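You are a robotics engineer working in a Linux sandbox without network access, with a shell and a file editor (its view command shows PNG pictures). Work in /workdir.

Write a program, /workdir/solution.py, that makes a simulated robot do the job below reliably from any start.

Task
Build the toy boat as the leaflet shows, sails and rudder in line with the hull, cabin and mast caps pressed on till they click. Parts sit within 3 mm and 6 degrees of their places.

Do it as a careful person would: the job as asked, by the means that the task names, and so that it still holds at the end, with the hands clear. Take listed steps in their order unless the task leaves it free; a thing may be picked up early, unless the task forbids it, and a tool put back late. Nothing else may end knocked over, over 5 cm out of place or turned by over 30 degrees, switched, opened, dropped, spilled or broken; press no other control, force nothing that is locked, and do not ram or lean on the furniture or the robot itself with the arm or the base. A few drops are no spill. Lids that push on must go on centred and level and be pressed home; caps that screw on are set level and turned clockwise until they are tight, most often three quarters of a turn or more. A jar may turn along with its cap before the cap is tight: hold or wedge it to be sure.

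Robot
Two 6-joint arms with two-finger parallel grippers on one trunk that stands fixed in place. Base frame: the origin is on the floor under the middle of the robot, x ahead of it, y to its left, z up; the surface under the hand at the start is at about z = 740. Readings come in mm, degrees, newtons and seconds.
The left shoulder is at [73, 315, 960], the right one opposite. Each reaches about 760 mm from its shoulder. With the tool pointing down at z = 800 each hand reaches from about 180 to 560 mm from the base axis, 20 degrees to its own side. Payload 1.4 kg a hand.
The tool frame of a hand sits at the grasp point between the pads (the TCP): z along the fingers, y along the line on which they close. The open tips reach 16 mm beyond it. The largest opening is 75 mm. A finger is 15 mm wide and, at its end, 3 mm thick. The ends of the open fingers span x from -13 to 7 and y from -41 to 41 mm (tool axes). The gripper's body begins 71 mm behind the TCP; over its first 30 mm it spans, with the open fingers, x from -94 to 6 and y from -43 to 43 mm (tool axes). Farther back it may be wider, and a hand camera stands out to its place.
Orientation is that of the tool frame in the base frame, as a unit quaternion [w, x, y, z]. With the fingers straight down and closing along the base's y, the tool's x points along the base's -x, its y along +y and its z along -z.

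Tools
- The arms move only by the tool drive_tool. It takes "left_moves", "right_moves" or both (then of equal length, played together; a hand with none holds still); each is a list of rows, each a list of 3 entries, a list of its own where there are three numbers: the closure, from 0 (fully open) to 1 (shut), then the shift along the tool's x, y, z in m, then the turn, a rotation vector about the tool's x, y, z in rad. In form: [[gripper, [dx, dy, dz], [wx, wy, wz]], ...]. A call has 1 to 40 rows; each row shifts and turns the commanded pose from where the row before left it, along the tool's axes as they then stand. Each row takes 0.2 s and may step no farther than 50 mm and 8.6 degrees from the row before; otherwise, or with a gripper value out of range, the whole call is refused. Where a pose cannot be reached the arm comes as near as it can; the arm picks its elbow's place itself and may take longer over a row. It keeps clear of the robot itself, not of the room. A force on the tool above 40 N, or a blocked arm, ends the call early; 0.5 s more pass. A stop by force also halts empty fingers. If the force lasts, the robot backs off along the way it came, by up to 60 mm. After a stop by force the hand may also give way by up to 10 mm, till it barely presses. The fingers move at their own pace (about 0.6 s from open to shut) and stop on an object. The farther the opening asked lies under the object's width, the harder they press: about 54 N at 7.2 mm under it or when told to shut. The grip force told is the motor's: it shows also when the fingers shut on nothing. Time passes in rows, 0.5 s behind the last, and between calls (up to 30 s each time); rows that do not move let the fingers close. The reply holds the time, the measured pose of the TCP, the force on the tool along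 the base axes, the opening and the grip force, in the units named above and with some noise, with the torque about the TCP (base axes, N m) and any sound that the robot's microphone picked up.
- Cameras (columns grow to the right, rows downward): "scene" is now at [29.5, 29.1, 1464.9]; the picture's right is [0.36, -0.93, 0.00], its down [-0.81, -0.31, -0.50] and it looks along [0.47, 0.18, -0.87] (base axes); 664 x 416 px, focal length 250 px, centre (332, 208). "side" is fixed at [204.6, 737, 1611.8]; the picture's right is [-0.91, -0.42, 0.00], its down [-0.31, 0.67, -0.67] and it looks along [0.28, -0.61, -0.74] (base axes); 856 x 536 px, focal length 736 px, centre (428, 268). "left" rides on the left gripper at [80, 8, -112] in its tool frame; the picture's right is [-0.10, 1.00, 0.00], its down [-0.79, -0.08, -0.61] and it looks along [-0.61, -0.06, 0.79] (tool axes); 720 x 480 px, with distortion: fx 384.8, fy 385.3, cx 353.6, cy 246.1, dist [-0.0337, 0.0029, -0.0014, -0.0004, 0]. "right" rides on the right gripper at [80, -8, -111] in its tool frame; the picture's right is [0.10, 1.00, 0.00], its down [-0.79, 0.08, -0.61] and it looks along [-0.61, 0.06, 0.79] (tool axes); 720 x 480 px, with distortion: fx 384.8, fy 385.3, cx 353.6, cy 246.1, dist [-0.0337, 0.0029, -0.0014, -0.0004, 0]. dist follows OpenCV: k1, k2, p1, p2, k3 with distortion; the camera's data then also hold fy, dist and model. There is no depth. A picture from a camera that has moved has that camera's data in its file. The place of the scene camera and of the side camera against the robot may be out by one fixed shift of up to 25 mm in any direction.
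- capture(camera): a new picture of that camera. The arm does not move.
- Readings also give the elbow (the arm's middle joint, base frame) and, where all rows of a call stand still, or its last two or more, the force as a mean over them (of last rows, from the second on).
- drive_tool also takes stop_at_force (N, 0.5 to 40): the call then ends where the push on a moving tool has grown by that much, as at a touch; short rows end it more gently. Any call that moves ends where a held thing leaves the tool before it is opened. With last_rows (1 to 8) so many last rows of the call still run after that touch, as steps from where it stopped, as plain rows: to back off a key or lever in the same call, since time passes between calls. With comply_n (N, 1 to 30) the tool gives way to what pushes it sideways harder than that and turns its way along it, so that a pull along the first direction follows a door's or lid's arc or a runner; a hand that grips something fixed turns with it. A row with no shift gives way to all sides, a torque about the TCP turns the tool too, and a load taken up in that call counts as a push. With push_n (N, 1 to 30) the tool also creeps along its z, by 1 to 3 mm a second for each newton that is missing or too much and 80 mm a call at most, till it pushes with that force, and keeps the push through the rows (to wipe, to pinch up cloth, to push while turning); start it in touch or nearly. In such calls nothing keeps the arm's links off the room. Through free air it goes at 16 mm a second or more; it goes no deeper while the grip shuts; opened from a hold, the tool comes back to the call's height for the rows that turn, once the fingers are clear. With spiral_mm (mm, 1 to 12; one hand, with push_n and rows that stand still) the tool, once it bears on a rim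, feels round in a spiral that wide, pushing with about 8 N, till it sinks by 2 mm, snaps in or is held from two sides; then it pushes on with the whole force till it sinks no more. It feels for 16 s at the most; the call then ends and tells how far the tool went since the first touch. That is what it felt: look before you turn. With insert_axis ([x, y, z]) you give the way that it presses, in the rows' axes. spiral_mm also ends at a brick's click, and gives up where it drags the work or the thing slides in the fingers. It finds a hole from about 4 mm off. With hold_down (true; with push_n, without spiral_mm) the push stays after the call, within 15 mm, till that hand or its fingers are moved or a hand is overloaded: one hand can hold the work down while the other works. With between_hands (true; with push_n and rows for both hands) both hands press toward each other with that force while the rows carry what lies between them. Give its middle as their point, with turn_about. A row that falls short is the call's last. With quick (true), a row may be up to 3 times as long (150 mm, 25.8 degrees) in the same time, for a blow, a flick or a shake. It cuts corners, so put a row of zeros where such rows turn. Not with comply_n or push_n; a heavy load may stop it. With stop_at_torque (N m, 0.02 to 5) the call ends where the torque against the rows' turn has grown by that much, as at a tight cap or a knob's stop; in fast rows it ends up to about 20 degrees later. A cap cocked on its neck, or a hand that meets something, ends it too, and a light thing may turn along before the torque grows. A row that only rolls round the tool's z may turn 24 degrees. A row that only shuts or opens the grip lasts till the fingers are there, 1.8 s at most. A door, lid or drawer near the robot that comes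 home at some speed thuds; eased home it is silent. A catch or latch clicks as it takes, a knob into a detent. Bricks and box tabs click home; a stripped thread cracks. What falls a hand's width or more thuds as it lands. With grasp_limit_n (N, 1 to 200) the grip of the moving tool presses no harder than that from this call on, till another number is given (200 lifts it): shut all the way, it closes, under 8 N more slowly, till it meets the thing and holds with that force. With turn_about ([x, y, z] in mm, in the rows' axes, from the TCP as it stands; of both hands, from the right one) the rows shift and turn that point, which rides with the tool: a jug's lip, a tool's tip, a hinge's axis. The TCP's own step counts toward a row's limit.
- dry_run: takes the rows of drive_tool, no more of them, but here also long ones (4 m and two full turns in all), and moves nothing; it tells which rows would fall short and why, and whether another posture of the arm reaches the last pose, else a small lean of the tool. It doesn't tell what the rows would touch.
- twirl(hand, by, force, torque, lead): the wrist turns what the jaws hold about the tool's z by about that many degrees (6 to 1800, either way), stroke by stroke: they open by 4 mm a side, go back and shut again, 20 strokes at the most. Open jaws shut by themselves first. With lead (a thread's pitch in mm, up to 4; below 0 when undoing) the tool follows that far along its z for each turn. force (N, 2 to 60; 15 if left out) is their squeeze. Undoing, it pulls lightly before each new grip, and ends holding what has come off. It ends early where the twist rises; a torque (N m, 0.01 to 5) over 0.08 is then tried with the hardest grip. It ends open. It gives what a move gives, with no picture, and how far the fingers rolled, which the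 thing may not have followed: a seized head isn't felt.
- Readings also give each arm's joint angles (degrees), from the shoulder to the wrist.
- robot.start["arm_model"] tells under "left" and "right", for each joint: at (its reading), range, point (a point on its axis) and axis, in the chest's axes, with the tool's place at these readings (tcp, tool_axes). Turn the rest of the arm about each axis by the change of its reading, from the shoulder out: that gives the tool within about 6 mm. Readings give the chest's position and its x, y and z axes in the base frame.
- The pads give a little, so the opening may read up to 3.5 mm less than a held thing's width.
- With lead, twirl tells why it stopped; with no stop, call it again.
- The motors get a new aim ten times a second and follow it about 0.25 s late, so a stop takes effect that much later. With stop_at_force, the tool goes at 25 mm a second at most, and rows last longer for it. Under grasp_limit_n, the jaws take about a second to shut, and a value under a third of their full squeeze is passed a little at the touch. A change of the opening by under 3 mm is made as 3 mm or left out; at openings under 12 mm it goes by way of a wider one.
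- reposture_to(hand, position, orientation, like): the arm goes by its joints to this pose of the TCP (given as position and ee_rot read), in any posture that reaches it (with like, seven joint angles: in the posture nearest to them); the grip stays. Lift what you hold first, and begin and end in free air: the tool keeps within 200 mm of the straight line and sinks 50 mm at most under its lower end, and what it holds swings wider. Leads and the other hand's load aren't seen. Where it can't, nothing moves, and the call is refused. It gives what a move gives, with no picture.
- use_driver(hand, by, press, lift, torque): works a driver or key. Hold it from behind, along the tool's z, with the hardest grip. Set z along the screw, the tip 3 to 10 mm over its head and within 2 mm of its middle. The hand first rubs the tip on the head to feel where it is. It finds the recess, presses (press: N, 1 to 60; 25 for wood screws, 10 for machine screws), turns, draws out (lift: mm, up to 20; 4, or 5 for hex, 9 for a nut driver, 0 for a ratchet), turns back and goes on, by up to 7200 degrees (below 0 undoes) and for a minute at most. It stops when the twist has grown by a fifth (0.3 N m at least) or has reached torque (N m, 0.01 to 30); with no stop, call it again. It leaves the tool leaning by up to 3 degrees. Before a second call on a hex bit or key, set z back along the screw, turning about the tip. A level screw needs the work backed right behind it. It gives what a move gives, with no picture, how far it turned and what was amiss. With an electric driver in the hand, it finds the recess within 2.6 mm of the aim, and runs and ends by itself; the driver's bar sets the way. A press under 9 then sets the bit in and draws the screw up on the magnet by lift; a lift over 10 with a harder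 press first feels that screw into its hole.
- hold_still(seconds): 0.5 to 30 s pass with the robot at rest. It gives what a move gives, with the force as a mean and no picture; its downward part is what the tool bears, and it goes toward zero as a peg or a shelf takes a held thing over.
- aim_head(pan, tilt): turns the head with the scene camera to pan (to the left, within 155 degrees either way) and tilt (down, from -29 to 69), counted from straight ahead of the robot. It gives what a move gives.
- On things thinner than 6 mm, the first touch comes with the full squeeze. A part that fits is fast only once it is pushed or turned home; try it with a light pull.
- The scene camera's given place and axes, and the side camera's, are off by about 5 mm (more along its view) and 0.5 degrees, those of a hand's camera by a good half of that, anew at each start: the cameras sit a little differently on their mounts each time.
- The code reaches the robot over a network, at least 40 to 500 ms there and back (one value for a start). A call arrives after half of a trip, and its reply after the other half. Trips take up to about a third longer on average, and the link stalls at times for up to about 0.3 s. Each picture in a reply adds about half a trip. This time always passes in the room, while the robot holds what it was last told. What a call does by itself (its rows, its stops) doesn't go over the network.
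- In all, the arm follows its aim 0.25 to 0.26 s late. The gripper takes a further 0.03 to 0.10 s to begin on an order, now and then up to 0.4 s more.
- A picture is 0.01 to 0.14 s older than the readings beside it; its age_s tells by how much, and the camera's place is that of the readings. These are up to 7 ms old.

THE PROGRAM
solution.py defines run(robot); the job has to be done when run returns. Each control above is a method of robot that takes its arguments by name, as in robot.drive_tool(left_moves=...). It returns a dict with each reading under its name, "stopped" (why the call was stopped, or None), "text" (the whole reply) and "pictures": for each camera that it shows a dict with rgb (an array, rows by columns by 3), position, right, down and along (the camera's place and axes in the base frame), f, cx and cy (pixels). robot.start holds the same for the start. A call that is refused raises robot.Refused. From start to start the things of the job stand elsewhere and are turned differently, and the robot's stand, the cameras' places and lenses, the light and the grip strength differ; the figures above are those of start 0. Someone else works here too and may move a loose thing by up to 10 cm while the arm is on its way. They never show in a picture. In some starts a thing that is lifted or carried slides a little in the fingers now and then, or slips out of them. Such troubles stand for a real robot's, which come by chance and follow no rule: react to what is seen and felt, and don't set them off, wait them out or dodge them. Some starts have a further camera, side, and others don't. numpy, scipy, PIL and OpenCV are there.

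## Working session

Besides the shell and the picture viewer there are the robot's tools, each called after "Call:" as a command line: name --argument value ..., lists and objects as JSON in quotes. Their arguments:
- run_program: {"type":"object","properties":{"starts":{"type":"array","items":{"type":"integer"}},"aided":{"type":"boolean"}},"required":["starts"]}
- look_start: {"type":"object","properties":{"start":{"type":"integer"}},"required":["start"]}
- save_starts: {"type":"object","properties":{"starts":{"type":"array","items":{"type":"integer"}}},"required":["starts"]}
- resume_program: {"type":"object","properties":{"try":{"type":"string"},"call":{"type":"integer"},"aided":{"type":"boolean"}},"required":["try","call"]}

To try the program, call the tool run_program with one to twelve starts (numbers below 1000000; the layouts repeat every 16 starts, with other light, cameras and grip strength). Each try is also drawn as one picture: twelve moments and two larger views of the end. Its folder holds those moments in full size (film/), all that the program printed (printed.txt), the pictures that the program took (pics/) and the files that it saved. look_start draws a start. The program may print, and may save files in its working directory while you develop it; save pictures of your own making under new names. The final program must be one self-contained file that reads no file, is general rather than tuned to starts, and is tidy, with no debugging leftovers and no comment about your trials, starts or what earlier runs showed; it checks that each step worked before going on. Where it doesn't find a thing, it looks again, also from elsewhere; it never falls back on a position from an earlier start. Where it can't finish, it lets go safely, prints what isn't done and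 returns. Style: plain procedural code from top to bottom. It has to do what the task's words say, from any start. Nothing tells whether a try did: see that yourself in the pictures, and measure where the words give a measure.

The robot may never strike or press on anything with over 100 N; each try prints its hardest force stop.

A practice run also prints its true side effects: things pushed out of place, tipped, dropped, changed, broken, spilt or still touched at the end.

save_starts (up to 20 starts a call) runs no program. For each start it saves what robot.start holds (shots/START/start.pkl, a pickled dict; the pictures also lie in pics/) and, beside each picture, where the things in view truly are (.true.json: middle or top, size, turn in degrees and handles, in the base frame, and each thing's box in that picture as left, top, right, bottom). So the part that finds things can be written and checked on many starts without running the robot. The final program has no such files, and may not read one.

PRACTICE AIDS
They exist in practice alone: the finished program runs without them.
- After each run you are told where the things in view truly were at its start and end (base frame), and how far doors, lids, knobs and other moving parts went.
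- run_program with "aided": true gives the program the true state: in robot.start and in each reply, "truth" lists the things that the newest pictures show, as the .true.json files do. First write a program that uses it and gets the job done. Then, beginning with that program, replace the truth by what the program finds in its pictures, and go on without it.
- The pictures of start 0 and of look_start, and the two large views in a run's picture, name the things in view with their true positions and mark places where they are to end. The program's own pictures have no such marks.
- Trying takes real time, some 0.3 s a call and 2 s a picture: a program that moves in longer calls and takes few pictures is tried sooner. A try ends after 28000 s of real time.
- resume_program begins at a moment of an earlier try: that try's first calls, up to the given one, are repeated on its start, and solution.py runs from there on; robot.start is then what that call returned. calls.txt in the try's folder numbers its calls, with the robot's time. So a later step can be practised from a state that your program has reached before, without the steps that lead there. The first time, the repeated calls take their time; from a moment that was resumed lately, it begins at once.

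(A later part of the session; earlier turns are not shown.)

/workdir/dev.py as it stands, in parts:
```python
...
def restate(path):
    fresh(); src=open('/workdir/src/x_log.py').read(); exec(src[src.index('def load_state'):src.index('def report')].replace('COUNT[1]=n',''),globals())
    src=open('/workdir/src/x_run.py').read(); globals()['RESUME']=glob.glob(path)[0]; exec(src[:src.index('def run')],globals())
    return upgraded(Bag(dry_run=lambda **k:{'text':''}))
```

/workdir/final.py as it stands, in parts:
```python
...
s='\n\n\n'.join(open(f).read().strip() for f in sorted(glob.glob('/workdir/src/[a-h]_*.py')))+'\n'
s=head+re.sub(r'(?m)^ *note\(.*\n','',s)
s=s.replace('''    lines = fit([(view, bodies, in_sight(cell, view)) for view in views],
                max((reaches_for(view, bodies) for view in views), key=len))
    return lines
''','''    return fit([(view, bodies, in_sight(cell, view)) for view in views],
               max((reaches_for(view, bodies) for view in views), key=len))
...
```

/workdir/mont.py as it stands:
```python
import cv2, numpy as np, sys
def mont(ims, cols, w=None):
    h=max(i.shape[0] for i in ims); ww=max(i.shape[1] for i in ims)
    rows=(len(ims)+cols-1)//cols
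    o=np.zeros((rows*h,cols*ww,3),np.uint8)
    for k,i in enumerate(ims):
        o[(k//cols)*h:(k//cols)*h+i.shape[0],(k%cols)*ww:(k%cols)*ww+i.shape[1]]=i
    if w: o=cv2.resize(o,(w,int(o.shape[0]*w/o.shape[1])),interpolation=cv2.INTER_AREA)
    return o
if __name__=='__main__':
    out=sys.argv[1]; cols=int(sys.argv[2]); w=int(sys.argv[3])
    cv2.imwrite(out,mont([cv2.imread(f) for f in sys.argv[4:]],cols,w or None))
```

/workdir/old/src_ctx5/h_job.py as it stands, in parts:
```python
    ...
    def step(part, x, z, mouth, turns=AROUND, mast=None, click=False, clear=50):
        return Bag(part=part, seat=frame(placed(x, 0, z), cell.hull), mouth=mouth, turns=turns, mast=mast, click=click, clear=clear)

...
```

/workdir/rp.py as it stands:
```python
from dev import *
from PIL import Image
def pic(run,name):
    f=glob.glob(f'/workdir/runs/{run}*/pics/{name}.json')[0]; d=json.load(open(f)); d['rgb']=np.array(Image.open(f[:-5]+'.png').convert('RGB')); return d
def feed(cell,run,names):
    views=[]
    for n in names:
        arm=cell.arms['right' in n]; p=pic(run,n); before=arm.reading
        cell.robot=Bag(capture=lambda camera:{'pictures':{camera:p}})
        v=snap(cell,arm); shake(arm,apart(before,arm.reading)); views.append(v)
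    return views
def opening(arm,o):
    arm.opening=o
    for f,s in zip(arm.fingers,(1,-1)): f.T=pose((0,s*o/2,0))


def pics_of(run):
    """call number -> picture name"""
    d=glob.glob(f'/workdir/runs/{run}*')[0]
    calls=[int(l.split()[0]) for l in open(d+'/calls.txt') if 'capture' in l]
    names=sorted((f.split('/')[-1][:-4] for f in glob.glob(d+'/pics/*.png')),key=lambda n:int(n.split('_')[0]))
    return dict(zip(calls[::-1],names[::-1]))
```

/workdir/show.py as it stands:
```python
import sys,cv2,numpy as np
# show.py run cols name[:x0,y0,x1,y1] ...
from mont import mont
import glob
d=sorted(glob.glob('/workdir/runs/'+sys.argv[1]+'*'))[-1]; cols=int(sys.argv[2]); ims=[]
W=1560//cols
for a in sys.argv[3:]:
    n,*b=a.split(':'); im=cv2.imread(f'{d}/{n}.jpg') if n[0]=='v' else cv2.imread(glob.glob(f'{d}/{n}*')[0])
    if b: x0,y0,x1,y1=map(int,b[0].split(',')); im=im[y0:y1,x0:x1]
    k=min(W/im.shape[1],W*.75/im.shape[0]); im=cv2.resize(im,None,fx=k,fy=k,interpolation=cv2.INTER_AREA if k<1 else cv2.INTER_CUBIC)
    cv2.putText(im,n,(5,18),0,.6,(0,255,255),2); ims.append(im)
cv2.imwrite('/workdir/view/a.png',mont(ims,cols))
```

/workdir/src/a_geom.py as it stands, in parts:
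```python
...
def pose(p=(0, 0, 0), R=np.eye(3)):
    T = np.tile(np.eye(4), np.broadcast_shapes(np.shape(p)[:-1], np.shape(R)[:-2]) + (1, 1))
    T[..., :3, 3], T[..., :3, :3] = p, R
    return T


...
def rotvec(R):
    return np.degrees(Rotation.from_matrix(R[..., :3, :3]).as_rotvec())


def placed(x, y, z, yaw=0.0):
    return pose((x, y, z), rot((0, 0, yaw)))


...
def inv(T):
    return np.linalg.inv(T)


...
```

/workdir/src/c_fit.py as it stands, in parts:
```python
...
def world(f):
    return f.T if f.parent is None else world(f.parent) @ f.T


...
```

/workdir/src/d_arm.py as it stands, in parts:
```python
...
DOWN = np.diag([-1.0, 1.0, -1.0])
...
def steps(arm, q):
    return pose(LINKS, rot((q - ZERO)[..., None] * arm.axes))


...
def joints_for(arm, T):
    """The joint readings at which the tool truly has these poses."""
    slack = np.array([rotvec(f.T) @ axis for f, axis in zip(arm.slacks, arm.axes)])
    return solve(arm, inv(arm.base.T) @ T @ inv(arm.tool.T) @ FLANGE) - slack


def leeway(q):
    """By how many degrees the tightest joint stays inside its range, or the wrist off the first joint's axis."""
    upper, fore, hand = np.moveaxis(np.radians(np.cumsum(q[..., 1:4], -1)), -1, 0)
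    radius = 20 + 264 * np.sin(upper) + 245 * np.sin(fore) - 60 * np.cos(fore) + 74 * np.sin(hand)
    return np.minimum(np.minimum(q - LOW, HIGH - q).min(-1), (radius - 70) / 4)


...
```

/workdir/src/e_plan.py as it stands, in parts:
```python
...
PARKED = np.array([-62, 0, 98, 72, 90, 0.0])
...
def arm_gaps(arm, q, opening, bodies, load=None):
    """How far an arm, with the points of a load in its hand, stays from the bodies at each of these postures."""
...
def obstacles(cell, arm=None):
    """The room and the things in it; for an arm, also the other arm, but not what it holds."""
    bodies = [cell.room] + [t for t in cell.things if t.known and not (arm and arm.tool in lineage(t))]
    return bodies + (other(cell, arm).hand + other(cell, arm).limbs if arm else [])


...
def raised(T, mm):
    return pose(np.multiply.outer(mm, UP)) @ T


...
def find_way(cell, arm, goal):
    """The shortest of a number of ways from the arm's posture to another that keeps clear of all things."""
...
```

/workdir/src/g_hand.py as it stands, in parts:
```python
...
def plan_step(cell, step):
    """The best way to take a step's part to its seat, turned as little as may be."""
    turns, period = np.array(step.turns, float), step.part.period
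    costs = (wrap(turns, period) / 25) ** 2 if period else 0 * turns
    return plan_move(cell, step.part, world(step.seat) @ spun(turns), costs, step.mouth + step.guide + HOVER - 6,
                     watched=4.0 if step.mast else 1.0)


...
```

View /workdir/runs/050_start402/film.png

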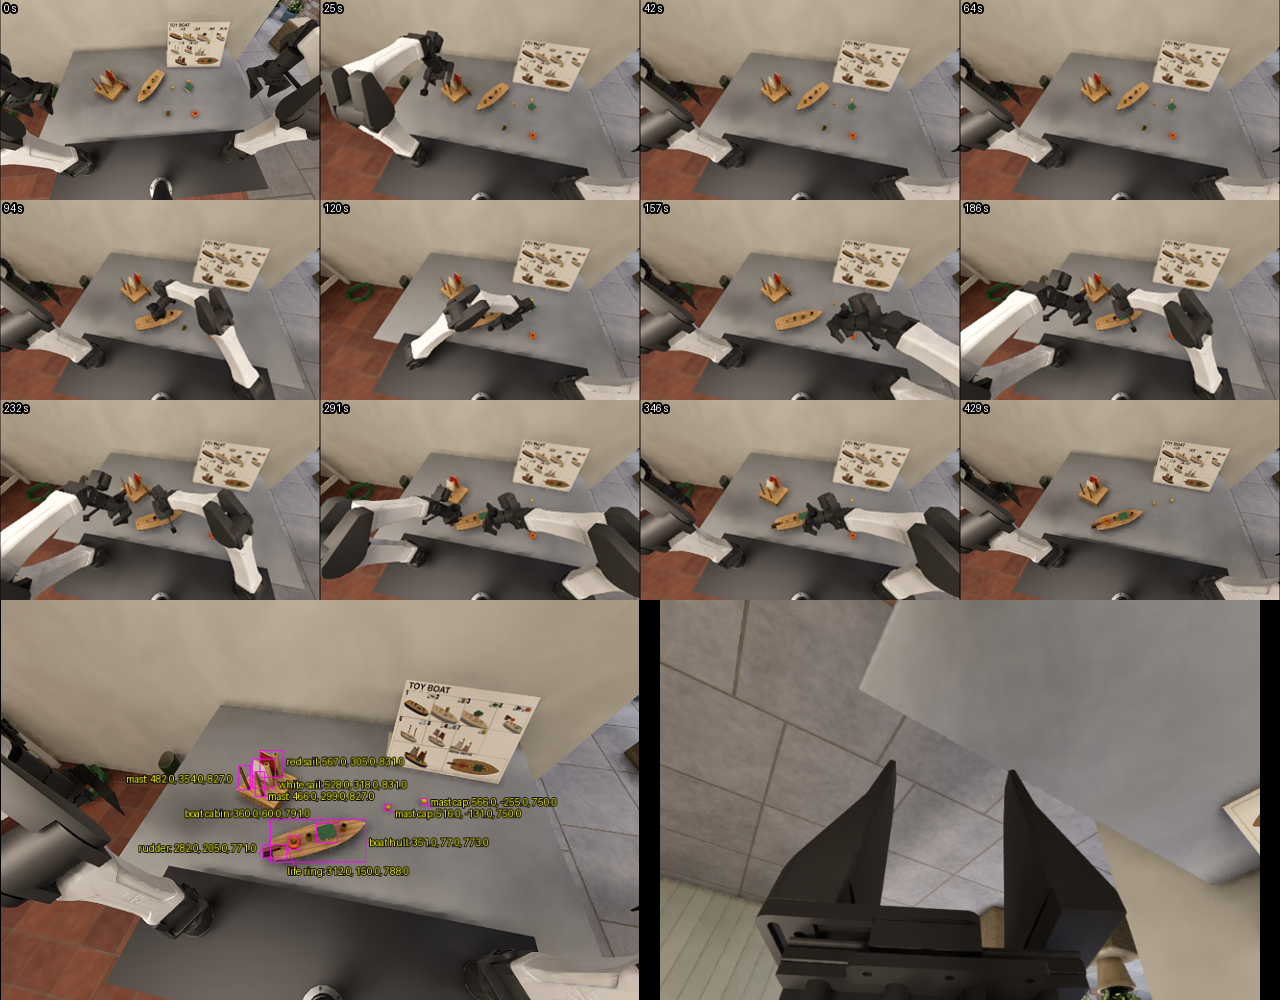

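```bash
cd /workdir; sed -n '150,170p' runs/050_start402/calls.txt | cut -c1-200; tail -22 runs/050_start402/calls.txt | cut -c1-200; ls runs/050_start402/pics | tail -5; cat seen.py; grep -B22 -A3 "rigging block is not" runs/035_start306/log.txt | cut -c1-170 | head -40
```

```text
150 221.7 s capture
151 223.3 s drive_tool
152 225.3 s drive_tool
153 225.6 s capture
154 226.0 s capture
155 227.6 s drive_tool
156 229.6 s drive_tool
157 229.8 s capture
158 230.2 s capture
159 232.5 s drive_tool
160 232.7 s capture
161 233.1 s capture
162 234.6 s drive_tool
163 235.8 s drive_tool
164 237.1 s drive_tool
165 238.2 s drive_tool
166 239.4 s drive_tool
167 240.6 s drive_tool
168 241.8 s drive_tool
169 243.0 s drive_tool
170 244.3 s drive_tool
267 377.4 s capture
268 377.7 s capture
269 379.5 s drive_tool
270 381.5 s drive_tool
271 381.7 s capture
272 382.2 s capture
273 384.9 s drive_tool
274 385.1 s capture
275 385.5 s capture
276 387.2 s drive_tool
277 388.8 s drive_tool
278 389.0 s capture
279 389.4 s capture
280 391.2 s drive_tool
281 392.6 s drive_tool
282 392.8 s capture
283 393.2 s capture
284 397.7 s drive_tool
285 415.6 s dry_run
286 422.1 s drive_tool
287 422.4 s dry_run
288 429.1 s drive_tool
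316_left.png
319_right.json
319_right.png
320_left.json
320_left.png
import sys,glob,cv2
from rp import pics_of
from mont import mont
ims=[]
for a in sys.argv[2:]:
    run,call=a.split(':'); m=pics_of(run); c=max(k for k in m if k<=int(call))
    im=cv2.imread(glob.glob(f'/workdir/runs/{run}*/pics/{m[c]}.png')[0])
    if 'scene' not in m[c]: im=im[::-1,::-1].copy()
    W=1560//int(sys.argv[1]); im=cv2.resize(im,(W,W*2//3),interpolation=cv2.INTER_AREA); cv2.putText(im,f'{run[4:]} {c}',(5,18),0,.6,(0,255,255),2); ims.append(im)
cv2.imwrite('/workdir/view/a.png',mont(ims,int(sys.argv[1])))
[244 366] look v064 life_ring 95/0.99
[246 367] at grip life ring [-0.8 -1.2  1.2  0.4 -0.5 -0.1]
[247 368] gripped 39.8 41.6
[249 371] look v065 life_ring 89/0.98
[249 371] in hand [ 1.2 -0.  -0.9] 1.0 -0.1
[256 387] look v066 life_ring 71/0.81 hull 279/1.00 cabin 54/0.96 rudder 91/0.88 || life_ring 28/0.97 hull 130/0.94 cabin 15/0.83 rudder 78/1.00
[256 387] in hand [ 0.8 -0.1 -0.4] -0.3 -0.1
[256 387] off [ 2.1 -0.1] 21.9 1.3 0.0 False [0.6 0.3 0.7]
[260 394] look v067 life_ring 75/0.83 hull 276/0.96 cabin 32/0.80 rudder 104/0.87 || life_ring 19/0.68 hull 107/0.87 cabin 20/0.91 rudder 76/0.97
[260 394] off [-0.7 -0.9] 5.0 0.4 0.0 False [0.5 0.2 0.6]
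[264 399] look v068 life_ring 79/0.87 hull 278/0.96 cabin 30/0.77 rudder 107/0.87 || life_ring 26/0.87 hull 105/0.85 cabin 20/0.95 rudder 77/0.99
[264 399] off [-0.3 -0.8] 1.4 0.6 0.0 False [0.4 0.2 0.5]
[267 403] look v069 life_ring 80/0.89 hull 279/0.93 cabin 15/0.43 rudder 123/0.95 || life_ring 27/0.90 hull 95/0.85 cabin 15/0.83 rudder 73/0.94
[267 403] off [-0.5 -0.8] -6.2 0.7 0.0 False [0.4 0.2 0.5]
[271 408] look v070 life_ring 78/0.89 hull 287/0.92 cabin 2/0.11 rudder 131/0.94 || life_ring 24/0.89 hull 96/0.84 cabin 5/0.83 rudder 72/0.94
[271 408] off [-0.6  0.9] -17.3 0.0 0.0 False [0.4 0.2 0.5]
[275 414] look v071 hull 309/0.98 cabin 71/0.99 life_ring 87/1.00 rudder 98/0.98 || hull 137/0.90 cabin 27/0.90 life_ring 34/0.97 rudder 73/0.92
[275 414] seen on life ring hull 121.0 0.99
[275 414] result life ring [-0.5  0.8] 0.1 0.6 0.0 False
[275 414] == state ring
[275 414] plan mast left 0.6 [  0. -28.   0.] -49.1 [  0.   0. 105.]
[280 421] look v072 rigging_block 11/0.10 mast 11/0.08 mast 75/0.55 red_sail 10/0.14 white_sail 33/0.37
[280 424] TROUBLE the rigging block is not where it was
[280 424] == state trouble
[284 437] seek rigging block 0.55 333 0.82 [522.1 300.  740. ] -110
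[288 444] seek rigging block 0.67 462 0.86 [522.1 299.8 740. ] -110
```

```bash
cd /workdir && for r in 035_start306 035_start307; do sed -n '/== state cabin/,/== state rudder/p' runs/$r/log.txt | cut -c1-175 | head -24; done; cat rp.py | head -20
```

```text
[172 270] == state cabin
[172 270] plan rudder left 4.7 [  0. -28.   0.] -64.1 [-5.   0.   9.5]
[177 278] look v051 rigging_block 200/1.00 mast 33/1.00 red_sail 138/0.99 white_sail 22/0.24 rudder 104/0.83
[179 280] look v052 rigging_block 182/0.99 mast 1/1.00 mast 30/1.00 red_sail 117/1.00 white_sail 31/0.31 rudder 130/0.81
[181 281] at grip rudder [ 0.1  0.2  0.1  0.1 -0.2 -0.1]
[182 283]   truth mast [491. 359. 827.] -110.0 0
[182 283]   truth white sail [527. 322. 831.] -104.0 1
[182 283]   truth mast [471. 302. 827.] -109.0 0
[182 283]   truth red sail [570. 306. 831.] -100.0 1
[182 283]   truth rigging block [521. 301. 777.] -110.0 0
[182 283] gripped 10.9 11.2
[185 288] look v053 rudder 124/0.95
[185 288] in hand [-1.   0.1  1.8] 30.3 -0.4
[187 294] travel left 2 [ 11.4 -11.5 148.7  21.7  65.3 -50.5] [-0.2 -0.4 -1.1  2.5  0.1 -0.2] None
[194 305] look v054 rudder 120/0.96 hull 182/0.95 cabin 9/0.82 || rudder 73/0.99 hull 266/0.98 cabin 197/0.96
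[194 305] in hand [-1.   0.   1.3] 29.9 -0.3
[194 305] off [-0.5  2.1] 23.3 0.4 -0.1 False [0.5 0.3 0.3]
[198 310] look v055 rudder 121/0.94 hull 177/0.96 cabin 14/0.93 || rudder 66/0.99 hull 265/0.98 cabin 201/0.98
[198 310] off [ 1.3 -0.8] 4.4 0.4 -0.0 False [0.4 0.3 0.3]
[202 316] look v056 rudder 122/0.93 hull 175/0.95 cabin 13/0.81 || rudder 65/0.98 hull 262/0.98 cabin 201/0.98
[202 316] off [ 0.6 -0.2] 4.5 0.1 -0.2 False [0.4 0.3 0.3]
[205 322] look v057 rudder 121/0.92 hull 165/0.95 cabin 14/0.88 || rudder 48/1.00 hull 259/0.98 cabin 196/0.96
[205 322] off [0.7 0.3] -6.2 0.3 -0.2 False [0.4 0.3 0.3]
[207 326]   says stopped in row 5 (left hand): the force on the tool changed by as much as was asked; the commanded pose now lies on the row's line, as far along as the tool g
[214 339] == state cabin
[214 339] plan rudder left 4.5 [  0. -28.   0.] -104.9 [-5.   0.   9.5]
[219 347] look v039 rigging_block 211/1.00 mast 39/1.00 red_sail 154/0.97 white_sail 69/0.61 rudder 93/0.77
[221 348] look v040 rigging_block 189/1.00 mast 1/1.00 mast 4/0.44 red_sail 138/1.00 white_sail 51/0.47 rudder 118/0.74
[223 350] at grip rudder [-1.7 -0.4  0.  -0.  -0.2 -0.7]
[224 351]   truth mast [385. 558. 827.] -122.0 5
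[224 351]   truth white sail [428. 518. 831.] -115.0 1
[224 351]   truth mast [363. 499. 827.] -105.0 0
[224 351]   truth red sail [465. 506. 831.] -100.0 1
[224 351]   truth rigging block [413. 499. 777.] -107.0 0
[224 351] gripped 11.1 11.2
[228 355] DROP rudder lift [437.  422.2 812.5] opening 0.0 -> [([442.0, 412.0, 769.0], 78.0, 4)]
[229 355] TROUBLE the rudder slipped from the fingers
[229 355] == state trouble
[233 359] look v041 rigging_block 18/0.11 mast 1/0.01 mast 0/0.00 red_sail 2/0.02 white_sail 0/0.00 rudder 81/0.70
[233 362] TROUBLE the rigging block is not where it was
[233 362] == state trouble
[243 388] seek rigging block 0.45 371 0.75 [407.6 503.7 740. ] -107
[247 393] seek rigging block 0.67 489 0.73 [405.7 503.7 740. ] -107
[247 393] plan rudder left 3.8 [  0.   0. 180.] -104.9 [-5.   0.   9.5]
[250 398] look v042 rigging_block 161/0.99 red_sail 51/0.27 white_sail 16/0.40 rudder 101/0.93
[252 400] look v043 rigging_block 176/0.99 red_sail 121/0.36 white_sail 32/0.27 rudder 109/0.87
[254 401] at grip rudder [-0.2 -1.1 -0.8  0.1  0.1  0.4]
[255 403] gripped 11.1 11.2
from dev import *
from PIL import Image
def pic(run,name):
    f=glob.glob(f'/workdir/runs/{run}*/pics/{name}.json')[0]; d=json.load(open(f)); d['rgb']=np.array(Image.open(f[:-5]+'.png').convert('RGB')); return d
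def feed(cell,run,names):
    views=[]
    for n in names:
        arm=cell.arms['right' in n]; p=pic(run,n); before=arm.reading
        cell.robot=Bag(capture=lambda camera:{'pictures':{camera:p}})
        v=snap(cell,arm); shake(arm,apart(before,arm.reading)); views.append(v)
    return views
def opening(arm,o):
    arm.opening=o
    for f,s in zip(arm.fingers,(1,-1)): f.T=pose((0,s*o/2,0))


def pics_of(run):
    """call number -> picture name"""
    d=glob.glob(f'/workdir/runs/{run}*')[0]
    calls=[int(l.split()[0]) for l in open(d+'/calls.txt') if 'capture' in l]
```

```bash
cd /workdir && python show.py 035_start306 2 v051_0 v052_0; cp view/a.png view/b.png; python show.py 035_start307 2 v039_0 v040_0;  python -c "
import cv2,numpy as np
cv2.imwrite('view/a.png',np.vstack([cv2.imread('view/%s.png'%n) for n in 'ba']))"; cat > t_mk.py <<'E'
from dev import *
cell=restate(sys.argv[1]); step=cell.steps[2]; p=plan_step(cell,step); arm=p.arm; T=world(step.part)@p.tool
print(p.way.nip,p.way.spare,rotvec(p.tool@pose(R=DOWN)),rotvec(p.grip@pose(R=DOWN)))
bodies=obstacles(cell); print([b.name for b in bodies])
for op in (31,24,18,11):
    print(op,arm_gaps(arm,joints_for(arm,T)[None],op,bodies))
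print(inv(world(cell.block))@T)
E
export OPENBLAS_NUM_THREADS=1; python t_mk.py 'runs/035_start306/state_0172*'
```

```text
[-5.   0.   9.5] 24 [  5.86 -27.59  23.52] [  0. -28.   0.]
['room', 'hull', 'rigging block', 'ballast', 'cabin', 'life ring', 'mast cap', 'mast cap', 'mast', 'mast', 'red sail', 'white sail', 'rudder']
31 [[81.   99.    2.61 99.   99.   99.   99.   99.   43.36 99.    9.27 13.02  2.2  40.6 ]]
24 [[81.   99.    2.64 99.   99.   99.   99.   99.   43.36 99.    9.29 13.02 -0.41 40.63]]
18 [[81.   99.    2.66 99.   99.   99.   99.   99.   43.36 99.    9.29 13.02 -2.34 40.66]]
11 [[81.   99.    2.69 99.   99.   99.   99.   99.   43.36 99.    9.29 13.02 -5.16 40.69]]
[[ 0.81  0.39 -0.44 74.34]
 [ 0.35 -0.92 -0.18 56.74]
 [-0.48 -0.01 -0.88 57.97]
 [ 0.    0.    0.    1.  ]]
```

View /workdir/view/a.png

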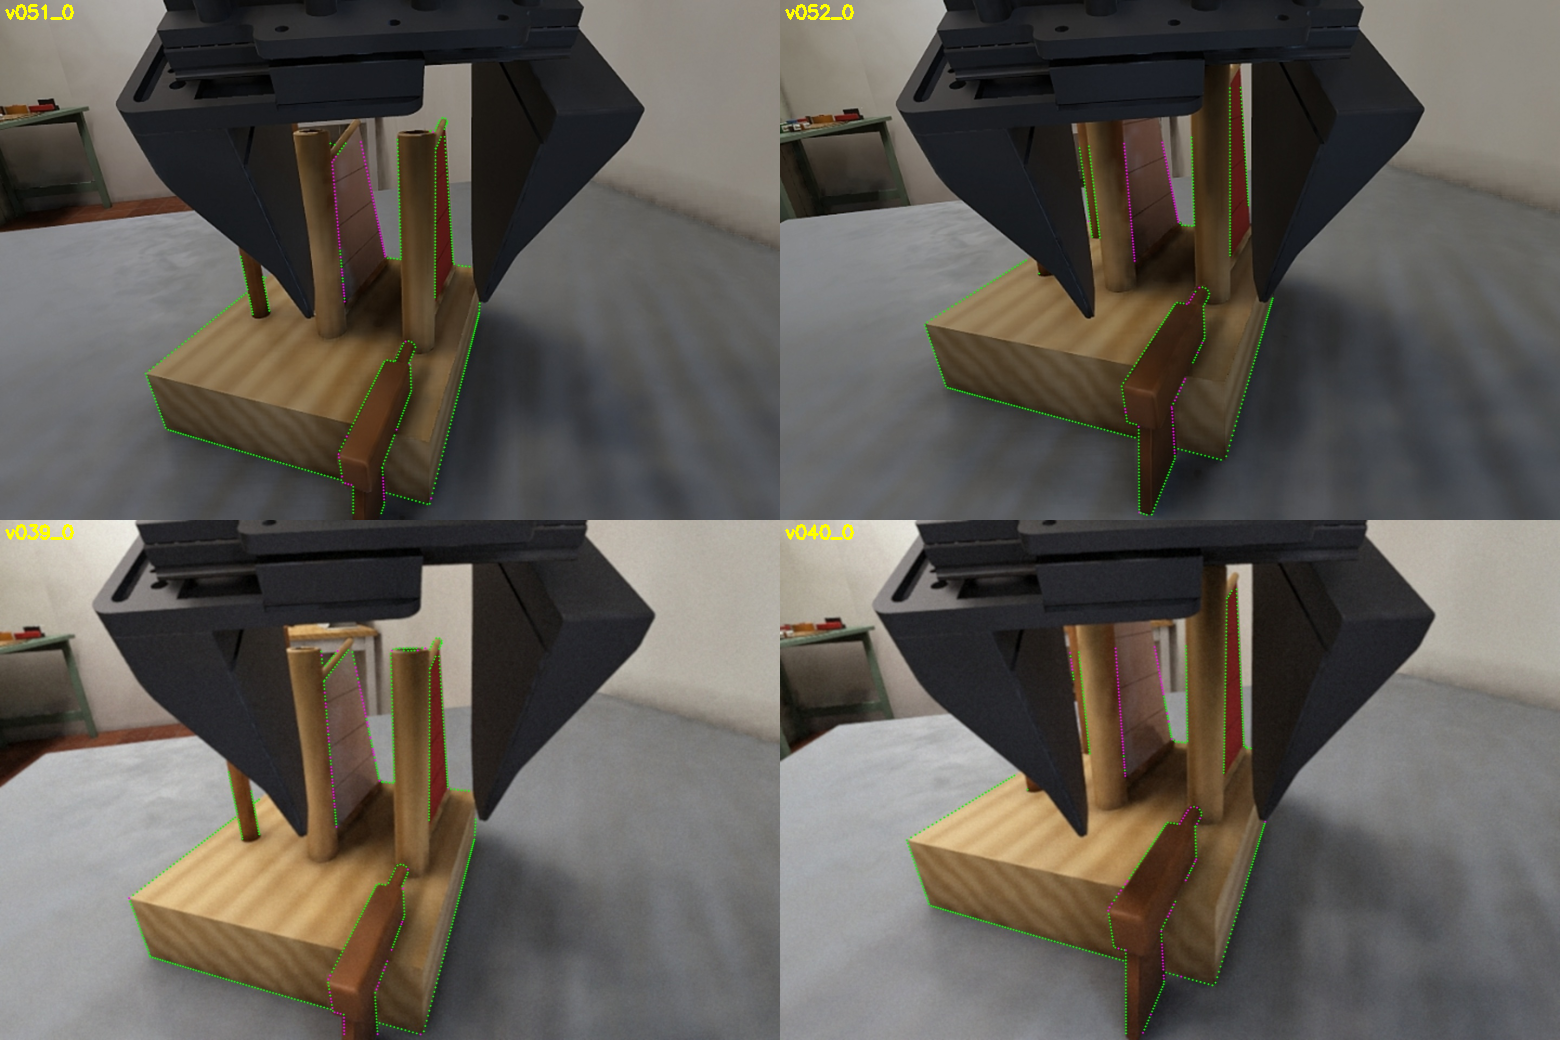

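```bash
cd /workdir && cat > t_mk.py <<'E'
from rp import *
cell=restate('runs/035_start306/state_0275*'); m=pics_of('050_start402'); print(m[282],m[283])
cell.hull.T=placed(351,77,740,-62); robot=cell.robot
feed(cell,'050_start402',[m[282],m[283]]); cell.robot=robot
L,R=cell.arms; R.opening=53; R.closure=.3
print(L.q,R.q,world(L.tool)[:3,3],world(R.tool)[:3,3])
b=obstacles(cell,R); print([x.name for x in b]); print(arm_gaps(R,R.q[None],53,b))
for mm in (0,30,60):
    q=joints_for(R,raised(world(R.tool),mm)); print(mm,leeway(q),arm_gaps(R,q[None],53,b).min())
print('right',find_way(cell,R,PARKED)); print('left',find_way(cell,L,PARKED))
E
export OPENBLAS_NUM_THREADS=1; python t_mk.py
```

```text
319_right 320_left
[ -4.92  21.48  94.66  66.19  55.15 -97.93] [ 56.33  61.18  42.71  75.24  90.19 102.19] [420.8  272.34 915.44] [311.42 149.11 845.31]
['room', 'hull', 'rigging block', 'ballast', 'cabin', 'life ring', 'mast cap', 'mast cap', 'mast', 'mast', 'red sail', 'white sail', 'rudder', 'finger', 'finger', 'palm', 'limb', 'limb', 'limb', 'limb']
[[17.83 32.29 99.   99.   49.29 35.87 99.   99.   99.   99.   99.   99.   33.   85.   22.49 12.63 99.   99.   85.   32.86 88.52]]
0 6.758930346251532 12.634906287929539
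30 -0.9214613504277622 10.641586471611916
60 -16.61315604613027 11.874825594333629
right None
left [[ -4.92  21.48  94.66  66.19  55.15 -97.93]
 [-62.     0.    98.    72.    90.     0.  ]]
```

```bash
cd /workdir && ls && cat src/e_plan.py
```

```text
build.sh
dev.py
e1.py
ent.py
final.py
l.sh
lg.sh
mk.sh
mont.py
old
one.py
pics
pk.py
rp.py
runs
seen.py
shots
show.py
sl.sh
solution.py
src
st.py
start0
sub.py
summ.py
t_a.py
t_b.py
t_cap.py
t_dry.py
t_haul.py
t_k.py
t_lie.py
t_mk.py
t_moor.py
t_plan.py
t_pro.py
t_reg.py
t_sc.py
t_scene.py
t_way.py
tol.py
tonefit.py
view
zoom.py
# ---------------------------------------------------------------- moving clear of things

PARKED = np.array([-62, 0, 98, 72, 90, 0.0])
ROOMY, ARM_MARGIN = 14.0, 28.0


def skin(shape, spacing):
    """Points on the surface of a shape, about so far apart."""
    points = []
    for s in shape:
        p = grid(*(np.linspace(a, b, 2 + int((b - a) / spacing)) for a, b in zip(s.v.min(0), s.v.max(0))))
        p = p[np.abs((p @ s.normal.T - s.reach).max(1)) < 0.6 * spacing]
        for _ in range(3):
            d = p @ s.normal.T - s.reach
            p = p - s.normal[d.argmax(1)] * d.max(1)[:, None]
        points += [s.v[::1 + len(s.v) // 12], p]
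    points = np.vstack(points)
    return points[np.unique(np.round(points / (0.7 * spacing)), axis=0, return_index=True)[1]]


FINGER_SKIN = np.vstack([skin(finger_shape(1, False)[:2], 5), skin(finger_shape(1, False)[2:], 13)])
LIMB_SKINS = [(6, skin(PALM, 20), 6), (6, skin(CAMERA, 14), 5), (3, skin(WRIST, 40), 14), (2, skin(FOREARM, 50), 18)]


def gaps(points, padding, bodies):
    """For each set of points, how far it stays from each of the bodies and, last, from the table."""
    flat, pad = np.ascontiguousarray(points.reshape(-1, 3).T), np.broadcast_to(padding, points.shape[1])
    table = np.full((len(points), len(bodies) + 1), 99.0)
    table[:, -1] = (points[..., 2] - pad).min(1) - TABLE
    for column, body in zip(table.T, bodies):
        T, margin = world(body), ARM_MARGIN * (body.name in ("finger", "palm", "limb"))
        corners, near = apply(T, np.vstack([s.v for s in body.shape])).T, 55 + margin
        close = np.flatnonzero(((flat > corners.min(1)[:, None] - near) & (flat < corners.max(1)[:, None] + near)).all(0))
        p, gap = T[:3, :3].T @ (flat[:, close] - T[:3, 3:]), np.full(len(close), 99.0 + margin)
        for s in body.shape if len(close) else ():
            rough = np.maximum(s.v.min(0)[:, None] - p, p - s.v.max(0)[:, None]).max(0)
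            k = np.flatnonzero(rough < np.minimum(gap, near))
            gap[k] = np.minimum(gap[k], np.maximum(rough[k], (s.normal @ p[:, k] - s.reach[:, None]).max(0)))
        np.minimum.at(column, close // len(pad), gap - margin - pad[close % len(pad)])
    return table


def arm_gaps(arm, q, opening, bodies, load=None):
    """How far an arm, with the points of a load in its hand, stays from the bodies at each of these postures."""
    poses = chain(arm, q)
    finger = FINGER_SKIN + (0, opening / 2, 0)
    pieces = LIMB_SKINS + [(6, np.vstack([finger, finger * (1, -1, 1)]), 0)] + [(6, load, 0)] * (load is not None)
    return gaps(np.concatenate([apply(poses[:, link], points) for link, points, _ in pieces], 1),
                np.concatenate([np.full(len(points), pad) for _, points, pad in pieces]), bodies)


def load_of(arm):
    return apply(arm.held.T, skin(arm.held.shape, 10)) if arm.held else None


def other(cell, arm):
    return cell.arms[arm is cell.arms[0]]


def obstacles(cell, arm=None):
    """The room and the things in it; for an arm, also the other arm, but not what it holds."""
    bodies = [cell.room] + [t for t in cell.things if t.known and not (arm and arm.tool in lineage(t))]
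    return bodies + (other(cell, arm).hand + other(cell, arm).limbs if arm else [])


def ghost(arm, tool):
    """The bodies of an arm as they would stand with the tool at this pose."""
    poses = chain(arm, joints_for(arm, tool))
    shapes = (6, PALM + CAMERA + arm.fingers[0].shape + arm.fingers[1].shape), (3, WRIST), (2, FOREARM), (1, UPPER_ARM)
    return [frame(poses[link], None, shape, "limb") for link, shape in shapes]


def raised(T, mm):
    return pose(np.multiply.outer(mm, UP)) @ T


def stations(arm, way, pace=1.0):
    """Postures along a way through the given ones, one for each row, starting and ending gently."""
    q = np.vstack([np.linspace(a, b, 8, endpoint=False) for a, b in zip(way[:-1], way[1:])] + [way[-1]])
    tools = chain(arm, q)[:, -1]
    moves = untwist(inv(tools[:-1]) @ tools[1:])
    lengths = np.max([np.linalg.norm(moves[:, :3], axis=1) / 32, np.linalg.norm(moves[:, 3:], axis=1) / 6,
                      np.abs(np.diff(q, axis=0)).max(1) / 7], 0) + 1e-4
    marks, count = np.r_[0, np.cumsum(lengths)], 3 + int(lengths.sum() / pace)
    speed = np.minimum(np.minimum(np.arange(count), np.arange(count)[::-1]) + 1, 3)
    at = np.r_[0, np.cumsum(speed)] / speed.sum() * marks[-1]
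    return np.stack([np.interp(at, marks, column) for column in q.T], 1)


def meets_body(cell, arm, q):
    """Whether the robot would stop an arm short of these postures, to keep it off its own body."""
    rows = rows_through(arm, chain(arm, q[np.linspace(0, len(q) - 1, 41).astype(int)], False)[:, -1])
    return "would meet" in cell.robot.dry_run(**{arm.name + "_moves": rows})["text"]


def find_way(cell, arm, goal):
    """The shortest of a number of ways from the arm's posture to another that keeps clear of all things."""
    load, opening = load_of(arm), max(arm.opening, WIDE * (1 - arm.closure))
    bodies, ends = obstacles(cell, arm), np.array([arm.q, goal])
    end_gaps, tools = arm_gaps(arm, ends, opening, bodies, load), chain(arm, ends)[:, -1]
    heights = tools[:, 2, 3]
    ways = [ends]
    for level in heights.max() + np.array([0, 35, 80, 130, 190]):
        for back in (0, 12):
            vias = np.clip(joints_for(arm, raised(tools, level - heights)) + np.array([0, -back, back, 0, 0, 0]), LOW, HIGH)
            ways += [np.vstack([arm.q, vias[k], goal]) for k in ([0], [1], [0, 1])]
    chance = np.random.default_rng(0)
    for _ in range(60):
        vias = np.clip(ends + chance.normal((0, -15, 0, 5, 0, 0), (15, 12, 18, 20, 15, 20), (2, 6)), LOW, HIGH)
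        ways.append(np.vstack([arm.q, vias, goal]))
    ways.sort(key=lambda way: len(stations(arm, way)))
    for ease, way in ((mm * np.eye(len(bodies) + 1)[0], way) for mm in (0, 5) for way in ways):
        q = stations(arm, way, 0.4)
        travelled = np.linalg.norm(chain(arm, q)[:, None, -1, :3, 3] - tools[:, :3, 3], axis=-1)
        needed = np.minimum((end_gaps - 1.5 + 0.15 * travelled[..., None]).min(1), ROOMY) - ease
        if leeway(q).min() > min(leeway(ends).min(), 0) - 2 and (arm_gaps(arm, q, opening, bodies, load) >= needed).all():
            if not meets_body(cell, arm, q):
                return way
    return None


def follow(cell, arm, q, **options):
    """Drive an arm through postures."""
    reply = drive(cell, {arm: rows_through(arm, chain(arm, q, False)[:, -1])}, **options)
    if arm.held and arm.opening < arm.way.width - arm.way.give:
        thing, arm.held = arm.held, None
        lose(thing)
        raise Trouble(f"the {thing.name} slipped from the fingers")
    return reply


def travel(cell, arm, goal):
    """Take an arm to a posture, round whatever is in the way."""
    for _ in range(3):
        if np.abs(goal - arm.q).max() < 2.5:
            return
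        way = find_way(cell, arm, goal)
        if way is None:
            break
        follow(cell, arm, stations(arm, way))
        note("travel", arm, goal, way)
    if np.abs(goal - arm.q).max() > 8:
        raise Trouble(f"the {arm.name} arm has no free way")


def slide(cell, arm, goal, pace=20.0, **options):
    """Move the tool straight toward a pose. Returns the robot's reply."""
    now = world(arm.tool)
    move = untwist(inv(now) @ goal)
    count = 1 + int(max(np.linalg.norm(move[:3]) / pace, np.linalg.norm(move[3:]) / 4))
    return follow(cell, arm, joints_for(arm, now @ twist(np.linspace(0, move, count + 1))), **options)


def reach(cell, arm, goal, within=2.5, tries=3):
    """Move the tool straight to a pose and make up for what it falls short."""
    for _ in range(tries):
        if apart(world(arm.tool), goal) > within:
            slide(cell, arm, goal)


def back_off(cell):
    """Draw the hands straight up till they and what they hold are clear of all things."""
    for arm in cell.arms:
        tools = raised(world(arm.tool), np.arange(0, 160, 10))
        q = joints_for(arm, tools)
        gap = arm_gaps(arm, q, arm.opening, obstacles(cell, arm), load_of(arm)).min(1)
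        enough = np.r_[(gap[:-1] > ROOMY) | (leeway(q[1:]) < -3), True].argmax()
        if enough:
            slide(cell, arm, tools[enough], pace=8)


def set_opening(cell, arm, opening, **options):
    arm.closure = float(np.clip(1 - opening / WIDE, 0, 1))
    return drive(cell, {arm: still(arm, 1)}, **options)


def vantages(cell, arm, spot, distances=(260, 320, 390), lowest=0.0, heading=None, across=None, pitch=35, avoid=()):
    """Postures, the best first, from which an arm's camera sees a spot: on a heading, or across another."""
    options = grid(range(-180, 180, 15), range(-10, 66, 15), distances, (0, -0.4, 0.4))
    T = aimed(np.zeros(3), options[:, 0], options[:, 1])
    rays = (T[:, :3, :3] @ unit(options[:, 3:] * (0, 1, 0) + (-0.4, 0, 0.917))[..., None])[..., 0]
    T[:, :3, 3] = spot - apply(T, arm.mount[None, :3, 3])[:, 0] - options[:, 2:3] * rays
    q, sight = joints_for(arm, T), np.degrees(np.arctan2(rays[:, 1], rays[:, 0]))
    cost = ((options[:, 1] - pitch) / 35) ** 2 + options[:, 2] / 200 + 2 / np.maximum(leeway(q), 1) + 3 * np.abs(options[:, 3])
    if heading is not None:
        cost += (wrap(sight - heading) / 40) ** 2
    if across is not None:
        cost += 4 * np.cos(np.radians(sight - across)) ** 2
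    order = [i for i in np.argsort(cost) if leeway(q[i]) > 0 and T[i, 2, 3] > lowest][:400]
    bodies = obstacles(cell, arm)
    for margin, i in ((margin, i) for margin in (26, 12) for i in order):
        if arm_gaps(arm, q[i:i + 1], WIDE, bodies + list(avoid)).min() > margin:
            eye = frame(T[i] @ arm.mount)
            p = apply(inv(eye.T), spot + grid([-7, 7], [-7, 7], [-4, 12]))
            if (cast(Bag(eye=eye), bodies, p[:, :2] / p[:, 2:])[0] > p[:, 2] - 35).mean() > 0.8:
                yield q[i]


def go_look(cell, arm, spot, **wishes):
    """Take an arm to where its camera sees a spot. Returns whether there is such a place."""
    arm.closure *= bool(arm.held)
    for q, _ in zip(vantages(cell, arm, spot, **wishes), range(4)):
        if find_way(cell, arm, q) is not None:
            travel(cell, arm, q)
            return True
    return False
```

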